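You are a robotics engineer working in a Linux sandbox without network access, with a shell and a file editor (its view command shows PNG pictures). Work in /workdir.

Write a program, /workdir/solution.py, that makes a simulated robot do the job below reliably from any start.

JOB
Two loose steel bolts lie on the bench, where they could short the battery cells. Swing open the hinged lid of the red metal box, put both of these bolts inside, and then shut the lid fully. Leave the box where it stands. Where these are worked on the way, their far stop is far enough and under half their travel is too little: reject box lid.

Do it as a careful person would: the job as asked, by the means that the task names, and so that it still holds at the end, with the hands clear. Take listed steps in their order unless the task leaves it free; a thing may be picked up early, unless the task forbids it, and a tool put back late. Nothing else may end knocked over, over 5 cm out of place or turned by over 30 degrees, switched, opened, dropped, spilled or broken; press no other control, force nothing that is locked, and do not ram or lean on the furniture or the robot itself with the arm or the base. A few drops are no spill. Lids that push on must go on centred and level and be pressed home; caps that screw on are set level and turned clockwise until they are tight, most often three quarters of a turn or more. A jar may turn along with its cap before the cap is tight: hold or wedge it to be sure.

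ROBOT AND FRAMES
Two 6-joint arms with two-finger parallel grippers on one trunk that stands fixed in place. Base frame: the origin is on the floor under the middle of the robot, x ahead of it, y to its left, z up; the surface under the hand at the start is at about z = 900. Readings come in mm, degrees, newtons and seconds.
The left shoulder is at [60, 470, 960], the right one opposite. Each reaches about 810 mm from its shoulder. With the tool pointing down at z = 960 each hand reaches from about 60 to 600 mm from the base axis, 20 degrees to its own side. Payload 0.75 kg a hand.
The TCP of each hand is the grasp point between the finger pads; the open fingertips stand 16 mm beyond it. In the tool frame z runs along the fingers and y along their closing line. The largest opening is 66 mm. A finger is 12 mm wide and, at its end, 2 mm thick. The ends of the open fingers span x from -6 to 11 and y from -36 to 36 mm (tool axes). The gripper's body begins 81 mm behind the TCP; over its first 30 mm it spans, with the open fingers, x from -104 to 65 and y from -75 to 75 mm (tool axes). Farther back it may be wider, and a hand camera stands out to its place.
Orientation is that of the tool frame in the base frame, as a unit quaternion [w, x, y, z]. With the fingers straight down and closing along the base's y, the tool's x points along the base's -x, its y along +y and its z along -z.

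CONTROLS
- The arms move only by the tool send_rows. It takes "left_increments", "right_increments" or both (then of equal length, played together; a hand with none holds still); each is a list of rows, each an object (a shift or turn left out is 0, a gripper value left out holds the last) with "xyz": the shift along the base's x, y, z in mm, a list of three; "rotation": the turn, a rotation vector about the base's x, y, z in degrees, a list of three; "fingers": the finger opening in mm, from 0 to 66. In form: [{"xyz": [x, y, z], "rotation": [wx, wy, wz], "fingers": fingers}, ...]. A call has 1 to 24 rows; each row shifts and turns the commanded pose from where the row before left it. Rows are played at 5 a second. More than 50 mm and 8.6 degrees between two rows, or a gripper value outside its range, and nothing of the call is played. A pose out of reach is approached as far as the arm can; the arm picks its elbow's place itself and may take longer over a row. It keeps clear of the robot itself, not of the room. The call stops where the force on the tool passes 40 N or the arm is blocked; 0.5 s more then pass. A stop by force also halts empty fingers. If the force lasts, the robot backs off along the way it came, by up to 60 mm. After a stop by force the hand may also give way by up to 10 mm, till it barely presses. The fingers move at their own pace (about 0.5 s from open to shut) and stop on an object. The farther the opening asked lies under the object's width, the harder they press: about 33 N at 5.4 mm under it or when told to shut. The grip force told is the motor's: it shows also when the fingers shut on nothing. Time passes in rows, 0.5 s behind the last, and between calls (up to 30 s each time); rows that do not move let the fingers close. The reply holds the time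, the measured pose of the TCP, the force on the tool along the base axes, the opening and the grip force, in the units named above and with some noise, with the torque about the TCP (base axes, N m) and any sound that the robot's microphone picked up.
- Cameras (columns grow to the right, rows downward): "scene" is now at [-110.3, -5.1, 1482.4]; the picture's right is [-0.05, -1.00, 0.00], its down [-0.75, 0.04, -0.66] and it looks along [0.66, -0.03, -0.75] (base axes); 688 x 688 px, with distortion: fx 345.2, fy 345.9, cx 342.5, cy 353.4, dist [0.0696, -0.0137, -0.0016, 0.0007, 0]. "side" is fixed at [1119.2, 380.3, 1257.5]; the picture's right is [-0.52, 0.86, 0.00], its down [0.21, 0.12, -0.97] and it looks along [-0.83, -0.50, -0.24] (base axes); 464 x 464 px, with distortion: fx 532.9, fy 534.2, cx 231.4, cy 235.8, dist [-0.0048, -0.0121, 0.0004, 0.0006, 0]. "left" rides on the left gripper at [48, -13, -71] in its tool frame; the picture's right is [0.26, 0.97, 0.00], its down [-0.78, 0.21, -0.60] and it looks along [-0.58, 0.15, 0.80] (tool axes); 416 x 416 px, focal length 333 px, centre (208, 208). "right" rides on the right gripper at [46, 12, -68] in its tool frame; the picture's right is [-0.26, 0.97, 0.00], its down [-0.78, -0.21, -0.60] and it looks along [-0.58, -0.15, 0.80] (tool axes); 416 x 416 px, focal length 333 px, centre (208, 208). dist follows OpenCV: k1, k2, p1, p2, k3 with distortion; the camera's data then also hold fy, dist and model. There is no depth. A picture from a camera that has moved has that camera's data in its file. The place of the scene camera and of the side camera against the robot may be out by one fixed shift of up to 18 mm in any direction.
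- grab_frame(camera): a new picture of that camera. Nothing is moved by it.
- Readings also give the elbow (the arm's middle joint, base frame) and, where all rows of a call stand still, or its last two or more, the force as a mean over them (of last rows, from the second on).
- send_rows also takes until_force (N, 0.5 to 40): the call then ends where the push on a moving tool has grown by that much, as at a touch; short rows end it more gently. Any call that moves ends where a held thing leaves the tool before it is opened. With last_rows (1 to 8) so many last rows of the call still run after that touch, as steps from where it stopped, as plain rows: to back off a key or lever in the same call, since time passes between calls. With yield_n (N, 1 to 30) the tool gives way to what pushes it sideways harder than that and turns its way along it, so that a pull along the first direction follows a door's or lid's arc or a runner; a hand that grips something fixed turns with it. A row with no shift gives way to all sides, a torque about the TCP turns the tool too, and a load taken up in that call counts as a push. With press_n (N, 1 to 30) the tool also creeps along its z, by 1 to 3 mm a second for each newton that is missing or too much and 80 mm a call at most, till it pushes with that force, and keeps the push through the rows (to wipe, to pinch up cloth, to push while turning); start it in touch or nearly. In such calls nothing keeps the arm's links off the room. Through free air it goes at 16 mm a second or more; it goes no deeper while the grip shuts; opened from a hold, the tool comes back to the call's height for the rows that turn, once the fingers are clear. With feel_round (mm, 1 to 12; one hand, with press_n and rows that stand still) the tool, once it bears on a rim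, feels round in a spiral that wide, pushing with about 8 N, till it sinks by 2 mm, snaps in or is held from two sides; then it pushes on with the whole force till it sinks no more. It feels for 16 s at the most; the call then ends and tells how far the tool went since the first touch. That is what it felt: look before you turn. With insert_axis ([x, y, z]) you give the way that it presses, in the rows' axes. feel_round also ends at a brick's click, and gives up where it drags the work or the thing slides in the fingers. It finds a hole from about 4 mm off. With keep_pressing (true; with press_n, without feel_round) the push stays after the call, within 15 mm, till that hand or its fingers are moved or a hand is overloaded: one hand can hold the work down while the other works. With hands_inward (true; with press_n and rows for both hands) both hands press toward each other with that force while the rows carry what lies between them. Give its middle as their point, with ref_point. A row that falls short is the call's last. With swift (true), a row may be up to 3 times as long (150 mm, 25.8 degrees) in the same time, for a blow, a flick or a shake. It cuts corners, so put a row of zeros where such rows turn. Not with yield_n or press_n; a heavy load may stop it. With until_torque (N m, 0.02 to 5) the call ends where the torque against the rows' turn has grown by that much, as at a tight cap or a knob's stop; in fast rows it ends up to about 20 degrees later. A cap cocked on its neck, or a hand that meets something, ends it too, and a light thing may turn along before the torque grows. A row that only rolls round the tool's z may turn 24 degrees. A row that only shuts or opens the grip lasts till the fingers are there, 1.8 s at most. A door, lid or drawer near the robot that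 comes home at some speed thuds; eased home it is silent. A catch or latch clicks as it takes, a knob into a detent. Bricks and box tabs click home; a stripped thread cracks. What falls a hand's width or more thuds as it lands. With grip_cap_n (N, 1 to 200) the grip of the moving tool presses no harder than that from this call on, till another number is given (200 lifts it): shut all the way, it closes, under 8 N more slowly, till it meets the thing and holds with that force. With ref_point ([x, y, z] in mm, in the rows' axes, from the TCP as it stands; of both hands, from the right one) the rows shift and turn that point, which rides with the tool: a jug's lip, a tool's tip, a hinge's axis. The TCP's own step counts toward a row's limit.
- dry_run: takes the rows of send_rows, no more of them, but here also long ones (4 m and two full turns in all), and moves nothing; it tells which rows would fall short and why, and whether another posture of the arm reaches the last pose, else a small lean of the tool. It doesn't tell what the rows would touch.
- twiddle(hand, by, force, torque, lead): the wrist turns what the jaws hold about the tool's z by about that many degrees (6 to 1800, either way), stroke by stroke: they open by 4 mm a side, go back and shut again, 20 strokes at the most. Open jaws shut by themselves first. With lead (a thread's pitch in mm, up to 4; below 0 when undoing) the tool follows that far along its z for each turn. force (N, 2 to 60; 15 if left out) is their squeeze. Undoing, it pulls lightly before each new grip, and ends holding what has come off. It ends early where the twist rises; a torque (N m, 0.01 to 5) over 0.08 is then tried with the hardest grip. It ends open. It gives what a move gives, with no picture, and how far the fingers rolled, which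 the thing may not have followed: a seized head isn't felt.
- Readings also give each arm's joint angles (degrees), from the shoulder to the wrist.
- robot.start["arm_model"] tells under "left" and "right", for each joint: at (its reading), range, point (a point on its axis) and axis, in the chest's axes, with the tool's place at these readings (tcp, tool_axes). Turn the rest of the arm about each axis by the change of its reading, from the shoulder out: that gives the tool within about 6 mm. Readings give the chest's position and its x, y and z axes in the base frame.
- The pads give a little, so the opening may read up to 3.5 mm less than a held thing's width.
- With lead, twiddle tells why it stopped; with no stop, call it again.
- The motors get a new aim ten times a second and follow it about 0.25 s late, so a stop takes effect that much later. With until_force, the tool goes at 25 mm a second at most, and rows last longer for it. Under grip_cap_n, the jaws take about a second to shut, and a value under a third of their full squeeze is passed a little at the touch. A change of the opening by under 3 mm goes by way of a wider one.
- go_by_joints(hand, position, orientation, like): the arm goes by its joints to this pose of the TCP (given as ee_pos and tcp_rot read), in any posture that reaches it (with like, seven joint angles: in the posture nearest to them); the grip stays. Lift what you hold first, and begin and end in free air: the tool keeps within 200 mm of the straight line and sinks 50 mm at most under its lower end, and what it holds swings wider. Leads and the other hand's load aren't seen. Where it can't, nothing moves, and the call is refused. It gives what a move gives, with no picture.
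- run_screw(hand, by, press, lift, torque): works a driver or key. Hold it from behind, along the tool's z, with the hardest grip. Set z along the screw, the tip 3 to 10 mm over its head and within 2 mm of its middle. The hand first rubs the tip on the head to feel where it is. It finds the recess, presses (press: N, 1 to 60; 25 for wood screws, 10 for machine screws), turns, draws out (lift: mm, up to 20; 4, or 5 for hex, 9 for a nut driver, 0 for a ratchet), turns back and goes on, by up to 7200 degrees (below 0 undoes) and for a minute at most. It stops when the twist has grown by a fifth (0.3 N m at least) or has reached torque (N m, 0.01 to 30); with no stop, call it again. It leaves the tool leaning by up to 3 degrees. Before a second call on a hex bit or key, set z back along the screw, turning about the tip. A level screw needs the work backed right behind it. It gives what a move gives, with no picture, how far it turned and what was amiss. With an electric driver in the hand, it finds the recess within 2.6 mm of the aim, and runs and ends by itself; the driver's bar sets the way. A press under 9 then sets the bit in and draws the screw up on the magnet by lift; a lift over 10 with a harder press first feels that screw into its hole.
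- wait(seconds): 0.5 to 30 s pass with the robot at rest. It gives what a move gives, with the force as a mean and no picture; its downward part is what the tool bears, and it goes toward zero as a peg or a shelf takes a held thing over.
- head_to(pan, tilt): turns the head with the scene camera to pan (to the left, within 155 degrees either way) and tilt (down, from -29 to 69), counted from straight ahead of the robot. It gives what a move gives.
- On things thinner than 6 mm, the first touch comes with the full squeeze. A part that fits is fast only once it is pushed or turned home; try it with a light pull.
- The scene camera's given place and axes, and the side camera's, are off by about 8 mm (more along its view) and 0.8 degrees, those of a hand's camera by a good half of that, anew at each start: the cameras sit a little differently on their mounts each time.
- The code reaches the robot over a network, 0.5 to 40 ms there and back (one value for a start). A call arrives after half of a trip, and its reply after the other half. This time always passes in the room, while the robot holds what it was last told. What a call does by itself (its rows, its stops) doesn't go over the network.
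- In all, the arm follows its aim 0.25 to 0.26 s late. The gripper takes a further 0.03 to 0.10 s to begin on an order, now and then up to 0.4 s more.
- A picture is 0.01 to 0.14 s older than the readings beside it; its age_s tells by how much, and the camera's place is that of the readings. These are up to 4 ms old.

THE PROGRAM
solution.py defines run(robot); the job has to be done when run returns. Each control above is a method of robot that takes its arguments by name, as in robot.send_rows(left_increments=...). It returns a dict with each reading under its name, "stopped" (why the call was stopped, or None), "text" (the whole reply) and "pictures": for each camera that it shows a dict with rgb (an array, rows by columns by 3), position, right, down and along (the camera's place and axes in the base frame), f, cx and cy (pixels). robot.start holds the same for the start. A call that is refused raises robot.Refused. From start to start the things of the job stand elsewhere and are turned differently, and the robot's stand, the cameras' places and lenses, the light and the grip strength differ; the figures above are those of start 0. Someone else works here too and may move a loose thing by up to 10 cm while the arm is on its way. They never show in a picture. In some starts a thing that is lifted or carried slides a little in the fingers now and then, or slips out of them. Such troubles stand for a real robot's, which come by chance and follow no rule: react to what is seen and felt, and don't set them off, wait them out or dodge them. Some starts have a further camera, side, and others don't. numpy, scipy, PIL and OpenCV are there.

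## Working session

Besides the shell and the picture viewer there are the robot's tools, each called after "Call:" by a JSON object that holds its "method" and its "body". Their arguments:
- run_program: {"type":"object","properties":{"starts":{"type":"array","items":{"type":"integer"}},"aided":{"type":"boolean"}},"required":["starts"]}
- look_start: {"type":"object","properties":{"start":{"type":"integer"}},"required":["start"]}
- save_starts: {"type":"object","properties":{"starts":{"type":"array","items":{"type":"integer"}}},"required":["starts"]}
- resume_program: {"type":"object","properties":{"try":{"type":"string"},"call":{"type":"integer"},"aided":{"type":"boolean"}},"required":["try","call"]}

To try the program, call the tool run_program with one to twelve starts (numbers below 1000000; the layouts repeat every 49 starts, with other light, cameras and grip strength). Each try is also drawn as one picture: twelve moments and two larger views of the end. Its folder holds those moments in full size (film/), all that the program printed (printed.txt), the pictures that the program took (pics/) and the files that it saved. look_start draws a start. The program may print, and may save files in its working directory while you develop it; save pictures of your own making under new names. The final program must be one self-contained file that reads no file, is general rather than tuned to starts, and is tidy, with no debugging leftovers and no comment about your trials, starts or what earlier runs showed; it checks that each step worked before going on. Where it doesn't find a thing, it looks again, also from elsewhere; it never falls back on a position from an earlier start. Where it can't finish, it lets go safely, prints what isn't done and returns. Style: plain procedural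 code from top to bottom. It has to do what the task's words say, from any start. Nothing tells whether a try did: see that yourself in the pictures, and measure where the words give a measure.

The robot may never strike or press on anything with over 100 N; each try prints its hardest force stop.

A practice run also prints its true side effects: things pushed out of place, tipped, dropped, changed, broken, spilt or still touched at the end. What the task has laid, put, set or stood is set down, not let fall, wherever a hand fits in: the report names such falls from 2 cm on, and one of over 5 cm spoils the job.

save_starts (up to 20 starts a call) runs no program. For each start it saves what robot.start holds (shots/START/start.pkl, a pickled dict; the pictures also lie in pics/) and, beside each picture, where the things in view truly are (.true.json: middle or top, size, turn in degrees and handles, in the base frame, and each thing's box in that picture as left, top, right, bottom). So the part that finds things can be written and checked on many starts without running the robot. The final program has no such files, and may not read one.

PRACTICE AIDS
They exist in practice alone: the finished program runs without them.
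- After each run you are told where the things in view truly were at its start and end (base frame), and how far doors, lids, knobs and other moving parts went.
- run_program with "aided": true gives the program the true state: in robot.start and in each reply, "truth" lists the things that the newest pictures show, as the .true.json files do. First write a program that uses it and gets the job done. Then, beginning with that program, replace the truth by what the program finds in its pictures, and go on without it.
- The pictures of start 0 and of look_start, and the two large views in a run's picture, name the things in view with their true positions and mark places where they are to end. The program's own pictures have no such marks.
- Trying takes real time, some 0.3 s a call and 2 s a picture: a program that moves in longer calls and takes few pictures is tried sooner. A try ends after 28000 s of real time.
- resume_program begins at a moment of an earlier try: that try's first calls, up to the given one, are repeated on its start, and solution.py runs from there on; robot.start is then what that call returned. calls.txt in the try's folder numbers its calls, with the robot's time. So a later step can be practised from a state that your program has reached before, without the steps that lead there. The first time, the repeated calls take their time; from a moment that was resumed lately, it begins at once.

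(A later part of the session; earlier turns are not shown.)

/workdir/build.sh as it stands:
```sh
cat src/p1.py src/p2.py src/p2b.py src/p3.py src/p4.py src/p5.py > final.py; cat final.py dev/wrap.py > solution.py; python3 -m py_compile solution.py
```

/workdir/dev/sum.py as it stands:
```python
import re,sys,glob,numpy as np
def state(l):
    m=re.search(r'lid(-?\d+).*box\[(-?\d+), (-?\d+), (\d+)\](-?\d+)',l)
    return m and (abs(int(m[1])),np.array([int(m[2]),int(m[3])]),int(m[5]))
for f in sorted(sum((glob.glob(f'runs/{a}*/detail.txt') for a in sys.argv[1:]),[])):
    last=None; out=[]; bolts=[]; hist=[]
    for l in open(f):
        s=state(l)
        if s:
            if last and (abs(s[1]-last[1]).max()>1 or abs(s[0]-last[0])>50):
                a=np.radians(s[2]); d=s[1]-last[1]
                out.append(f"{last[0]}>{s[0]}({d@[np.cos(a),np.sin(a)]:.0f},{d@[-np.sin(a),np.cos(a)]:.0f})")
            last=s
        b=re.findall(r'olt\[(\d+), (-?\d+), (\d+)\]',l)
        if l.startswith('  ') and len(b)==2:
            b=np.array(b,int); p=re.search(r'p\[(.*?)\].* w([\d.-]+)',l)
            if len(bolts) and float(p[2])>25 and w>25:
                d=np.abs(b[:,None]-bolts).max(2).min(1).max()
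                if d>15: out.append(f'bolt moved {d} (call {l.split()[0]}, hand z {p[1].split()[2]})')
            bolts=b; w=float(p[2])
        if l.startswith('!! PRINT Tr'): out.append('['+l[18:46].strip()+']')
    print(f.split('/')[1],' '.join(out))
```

```bash
cd /workdir && python3 dev/sum.py 017; cat dev/d.sh; grep -n "!!" runs/017_start7[3478]/detail.txt | cut -c1-160
```

```text
017_start72 
017_start73 [the fingers missed the bolt.] [the bolt slipped out.]
017_start74 
017_start75 
017_start76 
017_start77 [the bolt slipped out.] [the fingers missed the bolt.] [the right hand has lost its]
017_start78 [the fingers missed the bolt.]
017_start79 
017_start81 
# usage: d.sh run fromcall tocall
awk -v a=$2 -v b=$3 '/^  [0-9]+ t/{n=$1} n>=a && n<=b' runs/$1/detail.txt | grep -vE "^(left|right|chest|head|time|plan_pick|stopped|stops so|handle|plan_stow|plan_lid)" | sed -E 's/\[ +/[/g; s/  +/ /g; s/send_rows stopped in //; s/\(the readings.*//' | cut -c1-${4:-175}
runs/017_start73/detail.txt:130:!! PRINT Trouble: the fingers missed the bolt.
runs/017_start73/detail.txt:173:!! PRINT Trouble: the bolt slipped out.
runs/017_start73/detail.txt:302:!! PRINT Both bolts are in the box and the lid is shut.
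runs/017_start73/detail.txt:303:!! PRINT NOTES  cpu 103
runs/017_start74/detail.txt:132:!! STOP 74 row 1 (left hand): the force on the tool passed i
runs/017_start74/detail.txt:254:!! PRINT Both bolts are in the box and the lid is shut.
runs/017_start74/detail.txt:255:!! PRINT NOTES STOP 74 row 1 (left hand): the force on the tool passed i cpu 63
runs/017_start77/detail.txt:114:!! PRINT Trouble: the bolt slipped out.
runs/017_start77/detail.txt:115:!! STOP 72 row 1 (left hand): the held thing left the tool; 
runs/017_start77/detail.txt:288:!! PRINT Trouble: the fingers missed the bolt.
runs/017_start77/detail.txt:368:!! STOP 226 row 10 (right hand): the held thing left the tool
runs/017_start77/detail.txt:392:!! PRINT Trouble: the right hand has lost its hold.
runs/017_start77/detail.txt:483:!! PRINT Both bolts are in the box and the lid is shut.
runs/017_start77/detail.txt:484:!! PRINT NOTES STOP 72 row 1 (left hand): the held thing left the tool; ; STOP 226 row 10 (right hand): the held thing left the 
runs/017_start78/detail.txt:172:!! PRINT Trouble: the fingers missed the bolt.
runs/017_start78/detail.txt:308:!! PRINT Both bolts are in the box and the lid is shut.
runs/017_start78/detail.txt:309:!! PRINT NOTES  cpu 118
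```

View /workdir/runs/017_start77/film.png

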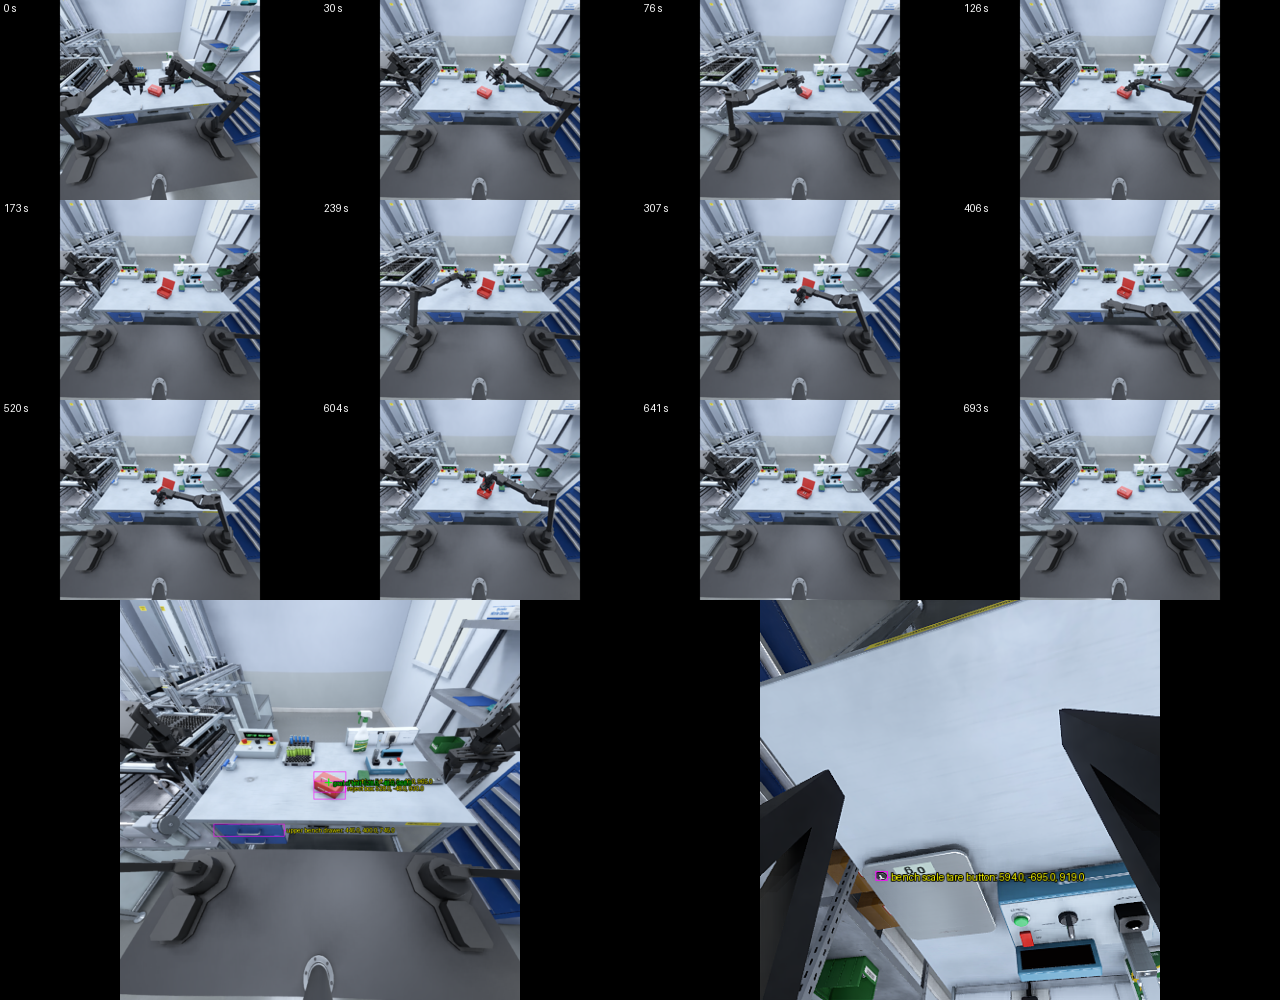

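```bash
cd /workdir && cat src/p3.py src/p4.py
```

```text
# ---------------------------------------------------------------- planning

# Points on the four edges of each shut finger, in the tool frame.
FINGER_POINTS = np.array([[np.interp(z, [-55, -4, 16], xs), side * (1e-3 + np.interp(z, [-60, -40, 16], ys)), z]
                          for z in (16, 9, 2, -6, -14, -22, -31, -40, -50, -60, -70)
                          for xs in ([-20, -8.8, -2.1], [35, 12.6, 7.9])
                          for side in (-1, 1) for ys in ([0, 0, 0], [23, 21, 1])])
# Rail, camera, camera bracket and wrist as balls: x, y, z, radius. A held bolt (a load) is given likewise.
HAND_BALLS = np.array([[x, y, -95, 16] for x in (-7, 12) for y in np.linspace(-65, 65, 7)]
                      + [[55, y, -81, 12] for y in (-14, 14)] + [[40, 0, -100, 14]]
                      + [[-84, y, -116, 22] for y in (-8, 8)] + [[-50, 0, -130, 22]]
                      + [[0, 0, z, 33] for z in (-135, -165, -195)])
HOOK_WIDTH, PICK_WIDTH, FREE_WIDTH = 56.0, 48.0, 28.0
LID_ANGLES = np.array([0, 0, 10, 20, 30, 40, 52, 62, 72, 82, 92, OPEN])
# The joint motion that raises the hand: one degree at the shoulder.
LIFT = np.array([0, -1.0, 0, 0, 0, 0])
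# Plans that cost more than HOPELESS break a limit; up to BARELY they break just one, and by little.
HOPELESS, BARELY = 100.0, 160.0


def the_box(world):
    return world['state'][PART['box']]


def on_bench(bolt):
    return np.r_[bolt[:2], BENCH + BOLT_HEIGHT]


def without(bolts, bolt):
    return [other for other in bolts if norm(other[:2] - bolt[:2]) > 8]


def block_distance(points, low, high):
    d = np.maximum(np.float32(low) - points, points - np.float32(high))
    return norm(np.maximum(d, 0)) + np.minimum(np.maximum(np.maximum(d[..., 0], d[..., 1]), d[..., 2]), 0)


def wall_distance(points):
    hollow = block_distance(points, BODY[0] + [2, 2, -99], BODY[1] + [-2, -2, 99])
    return np.maximum(block_distance(points, *BODY), -hollow)


def clearance(world, p, axes, width, angle=None, load=None, at_handle=False):
    """Least gap between the hand, with what it holds, and bench, box, lid and loose bolts."""
    box = the_box(world)
    origin, frame = from_box(box, 0 * Z), rot(Z, box[2])
    fingers = np.c_[FINGER_POINTS, np.zeros(len(FINGER_POINTS))]
    balls = np.vstack([fingers, HAND_BALLS] + ([] if load is None else [load]))
    spread = np.zeros((len(balls), 3))
    spread[:len(fingers), 1] = np.sign(fingers[:, 1]) / 2
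    local = np.float32(balls[:, :3] + spread * np.asarray(width)[..., None, None])
    points = local @ np.float32(np.swapaxes(axes, -1, -2) @ frame) + np.float32((p - origin) @ frame)[..., None, :]
    on_lid = (points - np.float32(HINGE)) @ np.float32(rot(-X, box[3] if angle is None else angle))
    gap = np.minimum(wall_distance(points), block_distance(on_lid, *SLAB))
    if not at_handle:
        gap = np.minimum(gap, block_distance(on_lid, [-39, BAR[1] - 4, 0], BAR + [39, 4, 4]))
    for bolt, give in [(bolt, 0) for bolt in world['bolts']] + [(bolt, 11) for bolt in world['inside']]:
        foot = (np.r_[bolt[:2], BENCH] - origin) @ frame
        on_bolt = (points - np.float32(foot)) @ np.float32(rot(Z, bolt[2] - box[2]))
        gap = np.minimum(gap, block_distance(on_bolt, [-26, -6, 0], [26, 6, 14]) + give)
    height = (points[..., len(fingers):len(fingers) + len(HAND_BALLS), 2] - HAND_BALLS[:, 3]).min(-1)
    return np.minimum((gap - balls[:, 3]).min(-1), height / 3)


def sight_gap(world, target, rays):
    """How near to the box's walls or lid each ray from a point passes."""
    box = the_box(world)
    points = (target + rays[..., None, :] * np.arange(30, 260, 6)[:, None] - from_box(box, 0 * Z)) @ rot(Z, box[2])
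    lid = block_distance((points - HINGE) @ rot(-X, box[3]), *SLAB)
    return np.minimum(wall_distance(points), lid).min(-1)


def excess(amount, scale):
    """A cost that is nil up to an amount of zero, and one at the scale."""
    return (np.maximum(amount, 0) / scale) ** 2


def gap_cost(gap, wanted, least):
    return excess(wanted - gap, 3) + np.where(gap < least, HOPELESS + 5 * (least - gap), 0)


def posture_cost(q):
    """Small for easy postures, larger near a straight elbow or wrist, hopeless beyond a joint's range."""
    beyond = np.maximum(np.maximum(JOINT_LOW - q, q - JOINT_HIGH), 0).sum(-1)
    strain = excess(62 - q[..., 2], 14) + excess(30 - q[..., 4], 12) + (q[..., 3] / 90) ** 2
    return np.where(beyond > 0, HOPELESS + 3 * beyond, 0) + strain


def search(cost, bounds, size=100):
    """The parameters of least cost within their bounds, by differential evolution."""
    rng = np.random.default_rng(0)
    low, high = np.transpose(bounds)
    tries = rng.uniform(low, high, (12 * size, len(low)))
    costs = cost(tries)
    for generation in range(120):
        order = np.argsort(costs)[:size]
        tries, costs = tries[order], costs[order]
        if costs[size // 3] < 1.05 * costs[0] + 0.3 < HOPELESS or costs[0] > HOPELESS + 3000 / (generation + 1):
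            break
        good, one, other = (tries[rng.integers(0, n, size)] for n in (size // 6, size, size))
        more = np.clip(tries + rng.uniform(0.3, 0.9, (size, 1)) * (good - tries + one - other), low, high)
        new = cost(more)
        tries, costs = np.where((new < costs)[:, None], more, tries), np.minimum(new, costs)
    return tries[costs.argmin()], costs.min()


def leaning(yaw, across, along, flip=0):
    """Tool axes that point down, leaned across and along a level line, the fingers closing across that line."""
    return rot(Z, yaw) @ rot(X, across) @ rot(Y, along) @ DOWN @ rot(Z, 180.0 * (np.asarray(flip) > 0))


def way_in(world, hand, p, axes, back, rise):
    """Joint angles on the way down to a pose, from `rise` above it and `back` behind it along the fingers."""
    goal = joints_for(world['state'], hand, p, axes)
    above = joints_for(world['state'], hand, p - axes[..., 2] * np.asarray(back)[..., None], axes)
    above = above + LIFT * np.degrees(rise / norm(p - shoulder(hand)))[..., None]
    return blend(goal[..., None, :], above[..., None, :], np.array([1, 0.7, 0.4, 0.18, 0])[:, None])


def way_cost(world, hand, way, width, wanted, least, angle=None, load=None):
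    gap = clearance(world, *tool_pose(world['state'], hand, way), width, angle, load)
    return posture_cost(way).max(-1) + gap_cost(gap.min(-1), wanted, least) + 2 * np.maximum(least - gap, 0).sum(-1)


def plan_view(world, hand, target, distance, near, unlike=(), slant=25):
    """Joint angles from which the hand camera sees a point, close to `near` and turned unlike earlier views."""
    position, mount = world['mount'][hand]
    ray = mount @ [0, -0.26, 0.966]

    def pose(u):
        axes = leaning(u[..., 0], u[..., 1], u[..., 2])
        return target - (axes @ (position + ray * u[..., 3:])[..., None])[..., 0], axes

    def cost(u):
        p, axes = pose(u)
        q, back = joints_for(world['state'], hand, p, axes), -axes @ ray
        total = posture_cost(q) + gap_cost(clearance(world, p, axes, 66), 45, 25) + gap_cost(p[:, 2] - BENCH, 70, 40)
        total += np.minimum(acos(back[:, 2]) / slant, 5 + acos(back[:, 2]) / 40) ** 2
        total += ((u[:, 3] - distance) / 40) ** 2 + (norm(q - near) / 80) ** 2 + excess(p[:, 0] - target[0], 30)
        if target[2] < BENCH + 20:
            total += gap_cost(sight_gap(world, target, back) / 3, 12, 1)
        for other in unlike:
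            total += 12 * np.exp(-(norm(q - other) / 75) ** 2)
        return total

    # Yaw, two leans, distance.
    u, least = search(cost, [(-180, 180), (-80, 80), (-80, 80), (distance - 20, distance + 220)])
    return joints_for(world['state'], hand, *pose(u)), least


def pinch_position(spot, axes, width):
    """TCP position at which the fingers stand round a shank lying at a spot, the lower tip on the bench."""
    slant = abs(axes[..., 2, :])
    depth = (BOLT_HEIGHT - 5 * slant[..., :1] - SHANK / 2 * slant[..., 1:2]) / slant[..., 2:]
    height = BENCH + BOLT_HEIGHT + (width - SHANK) / 2 * slant[..., 1:2]
    return spot[..., :2] @ np.eye(2, 3) + Z * height - axes @ TIP + axes[..., 2] * depth


def plan_pick(world, hand, bolt, tilts=(-52, 52), flips=(-1, 1), angle=None):
    """How to take a bolt by its shank. The fingers may meet it askew; shutting turns it square to them."""
    others = dict(world, bolts=without(world['bolts'], bolt))
    spot = on_bench(bolt) - 3 * rot(Z, bolt[2])[:, 0]

    def tool_axes(u):
        return leaning(bolt[2] + u[..., 0] + 180 * (u[..., 3] > 0), u[..., 1], u[..., 2])

    def way(u):
        axes = tool_axes(u)
        return way_in(world, hand, pinch_position(spot, axes, PICK_WIDTH - u[..., 5:]), axes, u[..., 4], 70)

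    def cost(u):
        q = way(u)
        total = way_cost(others, hand, q, PICK_WIDTH - u[:, 5:], 14, 2, angle) + excess(45 - q[:, -1, 2], 3)
        return total + norm(u / [16, 10, 30, 9, 40, 8]) ** 2

    # Turn against the bolt, two leans, side of the hand, straight run in, narrowing of the fingers.
    u, least = search(cost, [(-45, 45), (-25, 25), tilts, flips, (0, 70), (0, 18)], 50)
    p, axes = pinch_position(spot, tool_axes(u), SHANK), tool_axes(u)
    line = spot + np.outer([-22, -10, 3, 16, 28], rot(Z, bolt[2] + u[0])[:, 0])
    return {'hand': hand, 'cost': least, 'tilt': u[2], 'flip': u[3], 'width': PICK_WIDTH - u[5], 'way': way(u),
            'shut': joints_for(world['state'], hand, p, axes), 'load': np.c_[(line - p) @ axes, [6, 6, 6, 6, 9]]}


def plan_set_down(world, pick, taker):
    """Where and how to lay a held bolt on bare bench, in easy reach of the taker and clear of the open lid."""
    hand, box = pick['hand'], the_box(world)
    crowd = np.array([box[:2], from_lid(box, BAR, OPEN)[:2]] + [bolt[:2] for bolt in world['bolts']])
    berths = [190, 160] + [90] * len(world['bolts'])

    def way(u):
        axes = leaning(u[..., 2], u[..., 3], pick['tilt'])
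        return way_in(world, hand, pinch_position(u, axes, SHANK), axes, 0, 70)

    def cost(u):
        out = u[:, :2] - shoulder(taker)[:2]
        askew = np.sin(np.radians(atan(out[:, 1], out[:, 0]) - u[:, 2]))
        room = sample(world['room'], (u[:, :2] - WORK_AREA[0]) / CELL)
        total = way_cost(world, hand, way(u), FREE_WIDTH, 14, 3, load=pick['load']) + (u[:, 3] / 8) ** 2
        total += excess(norm(out) + 70 * abs(askew) - 570, 20) + 2 * askew ** 2 + gap_cost(room / 5, 16, 8)
        return total + excess(berths - norm(u[:, None, :2] - crowd), 20).sum(1)

    # Place, yaw, lean across the bolt.
    u, least = search(cost, [*WORK_AREA.T, (-180, 180), (-20, 20)])
    return {'cost': least, 'way': way(u), 'bolt': np.r_[u[:3], 1]}


def plan_stow(world, hand, load, thorough=True):
    """How to bring a held bolt as near to the floor of the open box as the hand fits."""
    lowest = np.vstack([load, [[x, y, TIP[2], 0] for x in (-2, 8) for y in (-FREE_WIDTH / 2, FREE_WIDTH / 2)]])
    middle = load[len(load) // 2, :3]

    def way_and_fall(u):
        axes = leaning(u[..., 3], u[..., 4], u[..., 5])
        below = (axes[..., 2, :] @ (lowest[:, :3] - middle).T - lowest[:, 3]).min(-1)
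        centre = from_box(the_box(world), u[..., :3]) - Z * below[..., None]
        fall = centre[..., 2] - BENCH - 2 - BOLT_HEIGHT
        return way_in(world, hand, centre - axes @ middle, axes, u[..., 6], 90), fall

    def cost(u):
        way, fall = way_and_fall(u)
        total = way_cost(world, hand, way, FREE_WIDTH, 13, 4, OPEN, load) + (HOPELESS + 3 * (fall - 42)) * (fall > 42)
        return total + (total < HOPELESS) * ((fall / 7) ** 2 + norm(u / [90, 50, 99, np.inf, 40, 60, 60]) ** 2)

    # Place in the box frame, yaw, two leans, straight run in.
    bounds = [(-62, 62), (-38, 38), (4, 45), (-180, 180), (-60, 60), (-70, 70), (0, 70)]
    u, least = search(cost, bounds)
    if thorough and least > 12:
        u, least = min((u, least), search(cost, bounds, 250), key=lambda result: result[1])
    return {'cost': least, 'way': way_and_fall(u)[0]}


def fork_course(slope):
    """Middle of the fingertips in the lid frame (y, z) and their opening, for the hand's slopes against the lid.

    One finger first lifts the handle bar from below. The fingers narrow as the lid comes into line with
    them, and then draw back from the bar, so that the lid's free edge rides between them.
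    """
    sin, cos = np.sin(np.radians(slope)), np.cos(np.radians(slope))
    narrowed, drawn = np.interp(slope, [-22, -3], [0, 1]), np.interp(slope, [3, 13], [0, 1])
    bite, slack = np.interp(LID_ANGLES, [72, OPEN], [21, 12]), np.interp(LID_ANGLES, [72, 92], [13, 21])
    snug = np.minimum((slack + blend(35, bite, drawn) * abs(sin / cos)) / cos, 66)
    width = blend(HOOK_WIDTH, snug, narrowed)
    under, short = 12 + width / 2, 16 * (np.arange(len(LID_ANGLES)) == 0)
    at_bar = np.array([BAR[1] + 15 * cos + under * sin - short, BAR[2] + 15 * sin - under * cos])
    at_edge = np.array([SLAB[0, 1] + bite + width / 2 * sin, bite / 2 * sin / cos])
    return (*blend(at_bar, at_edge, drawn), width)


def lid_poses(box, u, fork):
    """Tool poses and finger openings along the lid's arc, with the fingers as a fork or gripping the handle."""
    t = LID_ANGLES / OPEN
    across = u[..., :3] @ np.array([(1 - t) ** 2, 2 * t * (1 - t), t ** 2])
    axes = leaning(box[2], across, u[..., 3:4] + u[..., 4:5] * t, u[..., 5:6])
    if fork:
        y, z, width = fork_course(LID_ANGLES + across - 90)
    else:
        y, z, width = (np.full_like(across, value) for value in (BAR[1], BAR[2], BAR_WIDTH))
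    on_lid = np.stack(np.broadcast_arrays(u[..., 6:], y, z), -1)[..., None]
    points = from_box(box, (rot(-X, LID_ANGLES) @ on_lid)[..., 0] + HINGE)
    return points - axes @ (TIP if fork else TIP - 13 * Z), axes, width


def lid_ends(world, hand, p, axes, fork):
    """The ways in to both ends of the lid's arc."""
    return way_in(world, hand, p[..., [0, -1], :], axes[..., [0, -1], :, :], 32, np.array([40, 10]) * fork)


def plan_lid(world, hand, fork):
    """How a hand can follow the lid all the way. The fork reaches farther; the grip is preferred."""
    state = world['state']

    def fork_cost(u, p, axes, width, ends):
        total = gap_cost(clearance(world, p[:, 2:5], axes[:, 2:5], width[:, 2:5], OPEN).min(1), 14, 8)
        total += way_cost(world, hand, ends[:, 0], HOOK_WIDTH, 8, 3, angle=0)
        return total + ((u[:, 0] - 42) / 5) ** 2 + (u[:, 2] / 25) ** 2 + (u[:, 3] / 20) ** 2 + 6

    def grip_cost(u, p, axes, width, ends):
        gap = clearance(world, p[:, 3::3], axes[:, 3::3], width[:, 3::3], LID_ANGLES[3::3], at_handle=True)
        total = gap_cost(gap.min(1), 11, 5) + excess(axes[..., 2, 2].max(1) + 0.3, 0.15) + (u[:, 0] / 50) ** 2
        for end in (0, -1):
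            gap = clearance(world, *tool_pose(state, hand, ends[:, end, ::2]), FREE_WIDTH, LID_ANGLES[end], None, True)
            total += gap_cost(gap.min(1), 9, 2)
        along = np.radians(u[:, 3:4] + u[:, 4:5] * [0, 1])
        toward_post = 9 / np.maximum(np.cos(along) - 0.27 * abs(np.sin(along)), 0.01) + np.sign(along) * u[:, 6:]
        return total + gap_cost(31 - toward_post.max(1), 10, -2)

    def cost(u):
        p, axes, width = lid_poses(the_box(world), u, fork)
        q, ends = joints_for(state, hand, p, axes), lid_ends(world, hand, p, axes, fork)
        total = posture_cost(q).max(1) + posture_cost(ends[:, :, 0]).max(1) / 2
        total += (abs(np.diff(q, axis=1)).max((1, 2)) / 15) ** 2 + ((u[:, 0] + u[:, 2] - 2 * u[:, 1]) / 80) ** 2
        total += (u[:, 3] / 40) ** 2 + (u[:, 4] / 20) ** 2 + (u[:, 6] / 10) ** 2
        for end in (0, -1):
            leaving = tool_pose(state, hand, ends[:, end, :1] + np.outer([1.5, 3, 5], LIFT))
            gap = clearance(world, *leaving, HOOK_WIDTH if fork else FREE_WIDTH, LID_ANGLES[end])
            total += gap_cost(gap.min(1), 15, 6)
        return total + (fork_cost if fork else grip_cost)(u, p, axes, width, ends)

    # Lean across the hinge (shut, midway, open), lean along it and its change, side of the hand, place on the bar.
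    leans = [(34, 45), (26, 55), (10, 46), (-35, 35)] if fork else [(-70, 70), (-110, 70), (-130, 10), (-72, 72)]
    u, least = search(cost, leans + [(-30, 30), (-1, 1), (-6, 6) if fork else (-16, 16)])
    return {'hand': hand, 'fork': fork, 'course': u, 'cost': least}


# ---------------------------------------------------------------- moving

# How far each joint trails its command while it moves.
DRAG = np.array([0.17, 1.13, 0.35, 0.22, 0.21, 0.19])
# Paces in mm a row, and grips in newtons.
FAST, SLOW, GENTLE = 32.0, 10.0, 5.0
LIGHT, FULL = 12, 200


def sag(q):
    """How far the weight of the arm bends each joint."""
    upper, fore = np.sin(np.radians(q[1] + CRANK)), np.sin(np.radians(q[1] + q[2]))
    return np.array([0, 1.27 * upper + 2.69 * fore - 2.0, 1.38 * fore - 0.98, 0, 0.06, 0])


def joints(world, hand):
    return np.delete(world['reading'][hand + '_joint angles'], 2)


def opening(world, hand):
    return world['reading'][hand + '_width']


def holds(world, hand):
    return world[hand]['width'] == 0 and opening(world, hand) > 3


def anchor(world, hand, q):
    """Go to joint angles by an absolute order, so that the commanded pose is known."""
    target = q - sag(q)
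    p, axes = forward(hand, target)
    quaternion = np.roll(Rotation.from_matrix(axes).as_quat(), 1)
    for _ in range(4):
        now = joints(world, hand)
        world[hand].update(command=forward(hand, now), aim=now, sense=np.zeros(6))
        world['reading'] = world['robot'].go_by_joints(hand=hand, position=p.tolist(), orientation=quaternion.tolist(),
                                                       like=np.insert(target, 2, 0).tolist())
        if not world['reading']['stopped']:
            world[hand].update(command=(p, axes), aim=joints(world, hand))
            return


def play(world, hand, path, widths):
    """Send joint angles as rows, allowing for sag and drag. Gives the reason if the arm was stopped."""
    arm, rows = world[hand], []
    reached = path[0]
    for q, ahead, width in zip(path, np.vstack([path[1:], path[-1:]]), widths):
        arm['sense'] = np.where(abs(ahead - reached) > 0.12, np.sign(ahead - reached), arm['sense'])
        reached = np.where((ahead - reached) * arm['sense'] > 0, ahead, reached)
        p, axes = forward(hand, q - sag(q) + DRAG * arm['sense'] + arm['trim'])
        shift = p - arm['command'][0]
        spin = Rotation.from_matrix(axes @ arm['command'][1].T).as_rotvec(degrees=True)
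        parts = int(max(norm(shift) / 49, norm(spin) / 8.5)) + 1
        if abs(width - arm['width']) > 3.2:
            arm['width'] = float(width)
        row = {'xyz': (shift / parts).tolist(), 'rotation': (spin / parts).tolist(), 'fingers': arm['width']}
        rows += [row] * parts
        arm.update(command=(p, axes), aim=q)
    for first in range(0, len(rows), 24):
        increments = {hand + '_increments': rows[first:first + 24]}
        world['reading'] = world['robot'].send_rows(grip_cap_n=arm['squeeze'], **increments)
        stopped = world['reading']['stopped'] or ('out of reach' in world['reading']['text'] and 'out of reach')
        if stopped:
            anchor(world, hand, joints(world, hand))
            return stopped
    return None


def move(world, hand, way, pace, widths=None):
    """Move through joint angles at a pace in mm a row. After a stop, try again more slowly."""
    arm = world[hand]
    way = np.vstack([arm['aim'], way])
    widths = np.r_[arm['width'], np.broadcast_to(arm['width'] if widths is None else widths, len(way) - 1)]
    stuck = 0
    while True:
        lengths = np.maximum(norm(np.diff(forward(hand, way)[0], axis=0)), 4.5 * abs(np.diff(way, axis=0)).max(1))
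        marks = np.r_[0, np.cumsum(np.ceil(lengths / pace + 1e-6))]
        path = np.array([np.interp(np.arange(marks[-1] + 1), marks, column) for column in np.c_[way, widths].T]).T
        stopped = play(world, hand, path[:, :6], path[:, 6])
        if not stopped:
            return
        done = norm(path[:, :6] - arm['aim']).argmin()
        stuck += 1 if done < 3 else 0.25
        if arm['width'] == 0 and not holds(world, hand):
            raise Trouble(f'the {hand} hand has lost its hold')
        if stuck > 2.5:
            raise Trouble(f'the {hand} arm was stopped: {stopped}')
        rest = path[min(done + 1, len(path) - 1):]
        way, widths, pace = np.vstack([arm['aim'], rest[:, :6]]), np.r_[arm['width'], rest[:, 6]], max(pace / 2, 3)


def settle(world, hand):
    """Take up what is left between the aim and the readings."""
    arm = world[hand]
    for _ in range(3):
        aim, now = arm['aim'], joints(world, hand)
        if norm(forward(hand, aim)[0] - forward(hand, now)[0]) < 3:
            return
        arm['trim'] = np.clip(arm['trim'] + (aim - now) * np.where((aim - now) * arm['sense'] > 0, 0.8, 0.4), -0.6, 0.6)
        play(world, hand, np.array([now, aim, aim]), [arm['width']] * 3)


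def ease_off(world, hand):
    """Aim at where the arm is, so that it no longer presses on what it touches."""
    world[hand].update(sense=np.zeros(6), trim=np.zeros(6))
    play(world, hand, np.array([joints(world, hand)] * 2), [world[hand]['width']] * 2)


def set_fingers(world, hand, width):
    move(world, hand, [world[hand]['aim']] * 4, SLOW, width)


def travel(world, hand, goal, width=None, load=None):
    """Go to joint angles, raising the arm on the way as far as is needed to pass over things."""
    arm = world[hand]
    start, width = arm['aim'], arm['width'] if width is None else width
    share, routes = np.linspace(0, 1, 30)[:, None], []
    for first, last in itertools.product(range(0, 41, 5), repeat=2):
        a, b = start + LIFT * first, goal + LIFT * last
        path = np.vstack([blend(start, a, share[::3]), blend(a, b, share), blend(b, goal, share[2::3])])
        p, axes = tool_pose(world['state'], hand, path)
        gap = np.minimum(clearance(world, p, axes, max(arm['width'], width), load=load), (p[:, 2] - BENCH) / 3)
        wanted = np.minimum(30, np.minimum(gap[0] + 0.7 * norm(path - start), gap[-1] + 0.7 * norm(path - goal)))
        cost = 20 * np.max(wanted - gap) + first + last + 1e4 * (min(a[1], b[1]) < JOINT_LOW[1])
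        routes.append((cost, [a, b, goal]))
    arm['trim'] = np.zeros(6)
    move(world, hand, min(routes, key=lambda route: route[0])[1], FAST, [arm['width'], width, width])


def park(world, hands=SIDE):
    for hand in hands:
        if norm(world[hand]['aim'] - HOME) > 8:
            travel(world, hand, HOME)
```

```bash
cd /workdir && f(){ sed -n "$2,$3p" runs/017_start$1/detail.txt | grep -vE "^(left|right|chest|head|time|stopped|stops so|handle|plan_stow|plan_lid)" | sed -E 's/\[ +/[/g; s/  +/ /g; s/send_rows stopped in //; s/\(the readings.*//' | cut -c1-150; echo; }; f 73 114 138; f 73 156 182; f 78 156 180
```

```text
plan_pick left 0.5 18 0.1s
plan_pick right 2780.3 34 0.1s
plan_pick left 1.8 35 0.1s
plan_pick right 1491.9 52 0.1s
 58 t182.0 l n41 p[495 122 1008] err[-1.7 -0.2 1.7] q[47 30 62 -23 72 -128] F[3 -2 5] w66.0 g0.0 
bolts left [(0.93, [540, 118, 216]), (0.61, [546, 211, 282]), (0.27, [585, 79, 312]), (0.17, [471, 133, 180])] 
plan_pick left 1.9 15 0.1s
 61 t185.8 l n6 p[534 117 996] err[-2.3 -0.7 2.0] q[41 35 54 -12 69 -106] F[-16 13 -4] w46.2 g0.1 
 62 t188.1 l n9 p[536 116 939] err[-0.7 -1.8 5.9] q[41 41 54 -12 69 -106] F[-6 5 3] w46.2 g0.1 
 63 t189.2 l n3 p[537 119 932] err[-0.6 1.4 -1.6] q[41 42 54 -13 70 -106] F[-22 20 -4] w46.2 g0.0 
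 64 t190.9 l n6 p[537 120 922] err[0.5 0.8 9.4] q[41 42 54 -13 69 -107] F[-17 15 3] w46.2 g0.0 
 65 t191.8 l n2 p[536 120 921] err[-0.3 0.3 -0.6] q[41 42 54 -13 69 -107] F[20 -18 6] w45.8 g0.1 
 66 t193.3 l n5 p[536 120 920] err[-0.6 0.3 1.1] q[41 42 54 -13 69 -107] F[20 -17 7] w18.3 g0.4 
 67 t195.2 l n6 p[536 120 918] err[-1.0 0.1 -0.5] q[41 42 55 -13 68 -107] F[15 -12 3] w0.0 g24.8 
!! PRINT Trouble: the fingers missed the bolt.
 68 t197.0 l n5 p[536 117 921] err[-1.1 -2.2 2.4] q[41 42 54 -13 68 -106] F[9 -8 1] w28.0 g0.2 
 69 t199.9 l n12 p[534 117 994] err[-2.3 -1.0 -0.1] q[41 35 54 -12 70 -107] F[11 -10 -2] w28.3 g0.0 
 71 t207.8 l n18 p[298 474 1164] err[-2.2 -0.4 0.8] q[0 -20 91 0 109 0] F[11 -2 10] w28.3 g0.1 
fit scene q0.93 box [534.6 -4.3 207.4 105.0] err [-3.2 -14.4 30.5 -0.4 0.2 -0.3] 
bolts scene [(0.91, [539, 219, 282]), (0.9, [476, 129, 222]), (0.38, [455, 30, 30]), (0.29, [740, -264, 348])] 
 73 t214.6 l n23 p[487 53 1124] err[-2.6 -0.9 0.1] q[41 26 51 11 64 138] F[-19 17 -12] w65.9 g0.0 
fit left q0.83 box [534.6 -4.4 206.9 105.0] err [0.1 0.2 0.1 0.7 -0.1 2.4 -0.2 4.8 2.7 0.6 0.3 -0.1] 
fit left q0.68 box [536.6 -4.1 206.6 -0.0] err [-0.1 0.0 0.3 1.0 -0.1 2.0 -0.4 4.0 3.6 0.5 0.2 -0.1] 

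plan_pick left 0.5 -18 0.1s
plan_pick right 343.6 -35 0.2s
plan_pick left 0.5 18 0.1s
plan_pick right 337.9 35 0.2s
plan_pick left 1.7 35 0.2s
plan_pick right 21.5 46 0.2s
 77 t231.2 l n35 p[511 211 1003] err[-1.8 -0.3 0.3] q[38 30 62 -22 83 -88] F[3 -3 6] w65.9 g0.0 
bolts left [(0.92, [546, 214, 282]), (0.77, [489, 133, 210]), (0.25, [555, 220, 102]), (0.04, [537, 208, 282])] 
plan_pick left 0.1 -8 0.1s
 80 t235.9 l n9 p[546 215 992] err[-0.6 0.2 4.6] q[26 31 60 5 76 -53] F[-11 5 -1] w47.9 g0.0 
 81 t238.2 l n9 p[547 214 935] err[0.1 -0.9 4.6] q[26 37 60 5 76 -53] F[-16 7 -2] w47.9 g0.0 
 82 t239.3 l n3 p[546 217 929] err[-0.1 1.5 -1.0] q[26 38 59 4 76 -53] F[-8 4 1] w47.9 g0.2 
 83 t240.8 l n5 p[545 217 919] err[0.3 1.2 8.4] q[26 39 59 4 76 -53] F[-14 7 6] w48.1 g1.6 
 84 t241.7 l n2 p[545 217 919] err[-0.4 0.2 -0.1] q[26 39 59 4 76 -53] F[23 -11 5] w48.1 g0.4 
 85 t243.4 l n5 p[545 217 919] err[-0.9 0.1 0.5] q[26 38 60 4 76 -53] F[13 -7 3] w17.4 g0.0 
 86 t245.4 l n6 p[545 217 918] err[-0.4 -0.1 -0.5] q[26 38 60 4 76 -53] F[21 -11 4] w8.3 g33.2 
 87 t248.1 l n11 p[546 213 986] err[-1.1 -1.4 -2.1] q[26 32 60 5 76 -53] F[0 0 -10] w0.1 g26.0 
!! PRINT Trouble: the bolt slipped out.
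 88 t249.8 l n5 p[547 214 989] err[-0.4 -0.6 1.3] q[26 31 59 5 76 -53] F[12 -5 -2] w28.2 g0.0 
 89 t253.7 l n16 p[298 474 1164] err[-1.6 -0.6 1.3] q[0 -20 91 0 109 0] F[13 -1 9] w28.2 g0.0 
fit scene q0.93 box [534.8 -4.4 207.3 105.0] err [-3.6 -13.4 31.7 -0.4 0.3 -0.4] 
bolts scene [(0.94, [452, 234, 276]), (0.9, [476, 129, 222]), (0.38, [455, 30, 30]), (0.31, [740, 330, 12])] 
 91 t260.3 l n22 p[487 51 1119] err[-2.4 -1.3 -0.9] q[41 26 51 11 64 135] F[-14 14 -8] w64.2 g0.0 
fit left q0.86 box [533.8 -3.9 206.9 105.0] err [0.1 0.2 0.1 0.7 -0.1 2.4 -0.4 4.8 2.7 0.6 0.3 -0.1] 
fit left q0.70 box [536.2 -4.0 206.7 -0.0] err [-0.1 0.0 0.3 0.9 -0.1 2.1 -0.5 4.1 3.3 0.6 0.3 -0.1] 
inside left [(0.06, [611, -11, 120]), (0.06, [491, -68, 0])] 
plan_pick left 0.0 -2 0.1s

plan_pick right 31.9 23 0.2s
plan_pick left 0.4 19 0.2s
plan_pick right 166.3 39 0.4s
plan_pick left 1.5 35 0.1s
 89 t258.0 r n20 p[303 -471 1167] err[3.5 -1.4 3.0] q[0 -19 90 0 109 0] F[12 1 8] w63.4 g0.0 
 91 t264.5 l n26 p[497 94 1018] err[1.8 0.5 -0.1] q[40 29 60 4 68 159] F[-13 12 -4] w66.1 g0.1 
bolts left [(0.98, [516, 76, 300]), (0.31, [471, -20, 162]), (0.21, [525, 79, 300]), (-0.14, [516, 52, 30])] 
plan_pick left 0.5 19 0.1s
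 94 t267.2 l n5 p[512 85 989] err[-0.6 1.3 1.3] q[38 32 62 9 62 153] F[2 -2 7] w47.1 g0.0 
 95 t269.6 l n9 p[511 86 930] err[-1.3 2.7 1.2] q[38 37 62 9 62 152] F[-12 9 -2] w47.1 g0.1 
 96 t270.7 l n3 p[512 83 928] err[-0.0 -0.7 -1.0] q[38 38 61 9 63 153] F[-18 14 -3] w47.1 g0.0 
 97 t272.4 l n6 p[512 83 920] err[0.8 -1.4 10.7] q[38 39 61 9 62 153] F[-11 10 10] w47.1 g0.0 
 98 t273.3 l n2 p[512 83 920] err[0.1 -0.1 0.5] q[38 39 61 9 63 153] F[5 -4 -2] w47.1 g0.1 
 99 t275.2 l n5 p[511 83 919] err[-0.4 0.4 -0.9] q[38 39 61 9 62 153] F[16 -11 5] w17.4 g0.2 
 100 t277.1 l n6 p[511 84 920] err[-0.4 0.7 0.5] q[38 39 61 8 62 153] F[0 -1 -2] w0.2 g21.2 
!! PRINT Trouble: the fingers missed the bolt.
 101 t278.9 l n5 p[511 83 919] err[-1.1 0.5 0.0] q[38 39 61 9 62 153] F[10 -8 2] w28.0 g0.1 
 102 t281.8 l n12 p[510 85 985] err[-2.3 1.2 -2.3] q[38 32 62 9 63 153] F[14 -13 0] w28.0 g0.1 
 104 t288.0 l n25 p[302 471 1167] err[-1.5 0.3 3.3] q[0 -20 90 0 109 0] F[10 -1 7] w28.0 g0.0 
fit scene q0.95 box [476.4 -113.5 134.2 104.9] err [-19.5 -3.1 18.7 0.3 0.3 -0.0] 
bolts scene [(0.96, [599, 108, 276]), (0.44, [551, 432, 198]), (0.44, [455, -186, 312]), (0.31, [392, -123, 132])] 
 106 t294.0 r n20 p[458 -156 1146] err[4.1 1.3 0.7] q[31 18 54 20 87 116] F[-6 -5 -2] w63.4 g0.1 
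fit right q0.90 box [474.8 -113.8 134.2 104.8] err [0.8 -0.7 0.6 -2.1 1.2 0.3 0.0 -0.0 3.7 0.2 0.7 0.0] 
fit right q0.42 box [475.4 -113.0 134.2 -0.0] err [0.5 -0.9 0.8 -1.8 1.1 -0.2 0.0 0.8 4.0 0.4 0.8 -0.0] 
```

```bash
cd /workdir && f(){ sed -n "$2,$3p" runs/017_start$1/detail.txt | grep -vE "^(left|right|chest|head|time|stopped|stops so|handle|plan_stow|plan_lid)" | sed -E 's/\[ +/[/g; s/  +/ /g; s/send_rows stopped in //; s/\(the readings.*//' | cut -c1-150; echo; }; f 77 100 146; f 77 272 296; f 77 350 402
```

```text
plan_pick left 1.9 35 0.1s
plan_pick left 1.8 31 0.2s
plan_pick right 212.1 -52 0.2s
 61 t173.1 r n23 p[303 -471 1157] err[2.3 1.5 -4.4] q[0 -19 91 0 109 0] F[0 2 5] w65.6 g0.0 
 62 t178.3 l n22 p[549 121 1002] err[-1.7 0.3 -0.3] q[30 31 61 21 62 130] F[-19 11 -4] w65.9 g0.1 
bolts left [(0.94, [576, 91, 270]), (0.39, [516, 25, 234]), (0.18, [564, 40, 150]), (-0.08, [588, 73, 174])] 
plan_pick left 2.1 33 0.1s
 65 t181.5 l n6 p[572 108 996] err[-1.9 -1.2 1.4] q[27 37 55 32 63 110] F[-18 8 -4] w47.3 g0.0 
 66 t183.8 l n9 p[575 103 932] err[-0.7 -0.7 0.7] q[27 44 54 32 62 110] F[-22 12 -2] w47.3 g0.1 
 67 t185.6 l n6 p[575 101 920] err[0.6 -1.7 10.8] q[27 45 54 32 62 111] F[-11 8 6] w47.1 g0.0 
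 68 t186.5 l n2 p[575 102 920] err[0.3 0.8 -0.2] q[27 45 54 33 61 111] F[21 -9 3] w47.0 g0.1 
 69 t188.2 l n5 p[575 102 918] err[-0.4 1.1 0.2] q[27 45 54 33 61 110] F[8 -4 2] w17.9 g0.1 
 70 t190.2 l n6 p[575 101 919] err[-0.3 0.5 0.4] q[27 44 55 33 60 110] F[-2 1 0] w8.4 g26.8 
 71 t192.9 l n11 p[573 109 993] err[-1.2 0.6 -2.0] q[26 37 55 32 63 110] F[13 -7 -2] w0.0 g21.6 
!! PRINT Trouble: the bolt slipped out.
!! STOP 72 row 1 (left hand): the held thing left the tool; 
 73 t194.3 l n5 p[573 109 993] err[-1.2 0.6 -2.0] q[26 37 55 32 63 110] F[4 -3 0] w0.0 g21.7 
 74 t195.9 l n5 p[573 109 995] err[-0.4 0.2 0.5] q[26 37 54 32 63 111] F[-23 12 -5] w28.0 g0.0 
 75 t200.3 l n19 p[304 472 1162] err[1.2 0.1 1.7] q[0 -19 90 0 109 0] F[11 -1 8] w28.0 g0.0 
fit scene q1.00 box [538.9 -47.8 234.1 105.0] err [-18.9 5.1 14.1 -0.4 0.4 0.4] 
bolts scene [(0.92, [584, 111, 306]), (0.68, [335, 111, 174]), (0.37, [605, 423, 150]), (0.25, [296, -420, 96])] 
 77 t207.3 r n23 p[498 -97 1129] err[-0.2 5.3 -2.4] q[35 23 52 16 73 133] F[-18 -13 -12] w65.6 g0.0 
fit right q0.91 box [538.8 -47.6 234.3 104.9] err [0.2 0.1 -0.2 -3.4 -1.1 1.2 0.7 -2.7 1.0 -0.1 0.5 0.0] 

plan_pick left 0.5 18 0.1s
plan_pick right 3.9 35 0.1s
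plan_pick left 1.8 35 0.1s
 166 t399.4 r n40 p[314 85 1013] err[-1.2 3.1 -0.3] q[71 32 59 -17 62 -134] F[-6 -20 -6] w65.9 g0.1 
bolts right [(0.69, [344, 115, 174]), (0.31, [308, 184, 84]), (0.01, [314, 130, 282]), (-0.1, [311, 223, 114])] 
plan_pick right 3.9 34 0.1s
 169 t402.7 r n7 p[332 111 994] err[-1.5 2.0 1.3] q[72 40 49 -26 64 -108] F[-7 -26 -5] w48.3 g0.1 
 170 t405.1 r n9 p[339 115 934] err[1.3 2.9 2.4] q[72 47 48 -26 64 -108] F[-8 -23 -1] w48.3 g0.0 
 171 t406.2 r n3 p[339 114 931] err[1.0 2.6 -0.5] q[72 47 49 -26 64 -108] F[7 22 -2] w48.3 g0.1 
 172 t408.0 r n6 p[338 114 918] err[0.3 2.8 8.0] q[72 48 49 -26 64 -108] F[-9 -22 4] w48.3 g0.6 
 173 t408.9 r n2 p[338 115 921] err[-0.1 1.4 2.7] q[72 48 48 -26 64 -108] F[-3 -10 -2] w48.2 g0.2 
 174 t410.1 r n3 p[338 116 923] err[-0.0 2.2 4.3] q[72 48 48 -26 64 -108] F[4 14 -1] w48.2 g0.0 
 175 t411.2 r n3 p[339 117 921] err[0.8 3.2 2.6] q[72 48 48 -26 63 -108] F[9 28 1] w48.2 g0.1 
 176 t412.3 r n3 p[339 115 921] err[0.6 0.9 3.0] q[72 48 48 -26 64 -107] F[2 6 -3] w48.2 g0.2 
 177 t413.9 r n5 p[339 116 918] err[0.5 2.6 2.6] q[72 48 49 -26 63 -107] F[7 29 1] w18.4 g0.0 
 178 t415.8 r n6 p[339 116 919] err[0.6 1.9 3.5] q[72 48 48 -26 63 -107] F[4 9 -4] w0.0 g19.7 
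!! PRINT Trouble: the fingers missed the bolt.
 179 t417.5 r n5 p[339 116 919] err[0.5 2.6 3.7] q[72 48 49 -26 63 -107] F[8 26 1] w27.9 g0.1 
 180 t420.4 r n12 p[333 110 990] err[-0.9 0.9 -2.5] q[72 40 50 -26 64 -107] F[9 30 3] w27.9 g0.2 
 182 t429.9 r n22 p[300 -470 1159] err[-0.6 2.8 0.3] q[1 -20 91 0 108 1] F[11 2 8] w27.9 g0.1 
fit scene q1.00 box [537.9 -47.8 234.3 104.9] err [-19.1 6.5 15.8 -0.6 0.5 0.4] 
bolts scene [(0.94, [419, 159, 180]), (0.38, [602, 423, 330]), (0.2, [296, -417, 96]), (0.15, [617, 438, 210])] 
 184 t436.6 r n24 p[496 -95 1132] err[-0.5 5.0 0.1] q[37 23 50 13 74 140] F[-15 -12 -9] w65.9 g0.1 
fit right q0.93 box [538.0 -47.3 234.4 104.9] err [0.2 -0.1 -0.5 -3.4 -0.7 1.3 0.6 -2.9 -1.7 0.1 0.5 0.0] 
fit right q0.51 box [540.3 -47.2 234.3 -0.0] err [0.2 -0.2 -0.4 -3.4 -0.7 1.3 0.5 -2.8 -1.6 0.1 0.5 0.0] 

plan_pick left 0.5 -18 0.2s
plan_pick right 0.9 20 0.2s
plan_pick left 0.4 18 0.2s
plan_pick right 1.6 35 0.2s
plan_pick left 1.7 35 0.1s
 214 t509.2 r n15 p[361 -20 1021] err[-0.6 4.5 0.5] q[48 28 60 23 81 52] F[2 2 5] w65.9 g0.1 
bolts right [(0.87, [378, 13, 54]), (0.39, [369, 19, 234]), (0.35, [468, -38, 48]), (-0.03, [459, -95, 120])] 
plan_pick right 0.2 -13 0.1s
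 217 t514.8 r n11 p[376 15 989] err[-0.7 3.2 1.0] q[57 30 62 0 68 4] F[0 0 4] w50.1 g0.1 
 218 t517.1 r n9 p[376 15 931] err[-0.5 3.0 0.3] q[57 36 62 0 68 3] F[-3 -6 2] w50.1 g0.1 
 219 t518.2 r n3 p[376 13 929] err[-0.5 1.7 -1.9] q[57 36 62 1 68 3] F[2 4 3] w50.1 g0.0 
 220 t519.8 r n5 p[376 11 917] err[-0.3 0.7 6.2] q[57 37 62 1 69 3] F[-6 -10 7] w50.0 g0.0 
 221 t520.7 r n2 p[377 13 919] err[1.5 1.7 2.0] q[57 37 62 1 69 3] F[0 -1 0] w50.2 g0.0 
 222 t521.8 r n3 p[375 12 918] err[-0.3 0.7 0.6] q[57 37 62 1 69 3] F[3 3 1] w50.2 g0.1 
 223 t523.5 r n5 p[374 12 918] err[-1.2 0.6 1.5] q[57 37 62 1 69 3] F[4 4 2] w18.1 g0.0 
 224 t525.5 r n6 p[374 13 918] err[-1.9 1.4 1.6] q[57 37 62 1 69 3] F[6 8 3] w8.3 g27.3 
 225 t528.2 r n11 p[376 13 982] err[-0.4 1.9 -5.8] q[57 31 62 0 69 4] F[7 10 -3] w8.3 g27.0 
!! STOP 226 row 10 (right hand): the held thing left the tool
 227 t532.9 r n19 p[434 -8 1031] err[-84.4 50.8 -5.4] q[52 30 56 -1 69 -37] F[2 3 0] w0.0 g21.2 
!! PRINT Trouble: the right hand has lost its hold.
 228 t534.6 r n5 p[435 -8 1031] err[0.5 -0.4 0.0] q[52 30 56 -2 69 -37] F[2 1 -1] w28.0 g0.1 
 229 t539.1 r n19 p[300 -471 1158] err[-0.6 1.6 -0.1] q[0 -20 91 0 109 0] F[12 1 8] w28.0 g0.0 
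fit scene q1.00 box [538.0 -47.5 234.2 104.9] err [-19.1 7.2 16.3 -0.6 0.6 0.4] 
bolts scene [(0.53, [329, -15, 264]), (0.39, [602, 423, 150]), (0.25, [296, 447, 264]), (0.19, [296, -420, 96])] 
 231 t545.1 r n21 p[494 -104 1133] err[-0.5 -0.1 -1.4] q[34 22 52 17 74 127] F[-17 -13 -9] w66.4 g0.1 
fit right q0.89 box [538.2 -47.9 234.2 104.8] err [0.2 -0.1 -0.4 -3.4 -0.8 1.4 0.7 -3.0 -1.9 0.1 0.5 0.0] 
fit right q0.46 box [540.5 -47.8 234.3 -0.0] err [0.2 -0.2 -0.4 -3.4 -0.8 1.3 0.6 -2.9 -1.8 0.1 0.5 0.0] 
inside right [(0.69, [546, -37, 318]), (0.05, [543, 29, 132])] 
 234 t549.8 r n10 p[486 -81 1133] err[0.1 1.0 0.7] q[44 23 50 -3 73 167] F[-17 -14 -12] w66.4 g0.1 
fit right q0.92 box [537.8 -47.5 234.3 104.8] err [0.3 -0.2 -0.5 -3.4 -0.7 1.4 0.6 -3.0 -2.2 0.1 0.5 0.0] 
```

```bash
cd /workdir && bash build.sh && wc -l final.py solution.py && ls runs | tail -3
```

```text
  1329 final.py
  1390 solution.py
  2719 total
017_start78
017_start79
017_start81
```

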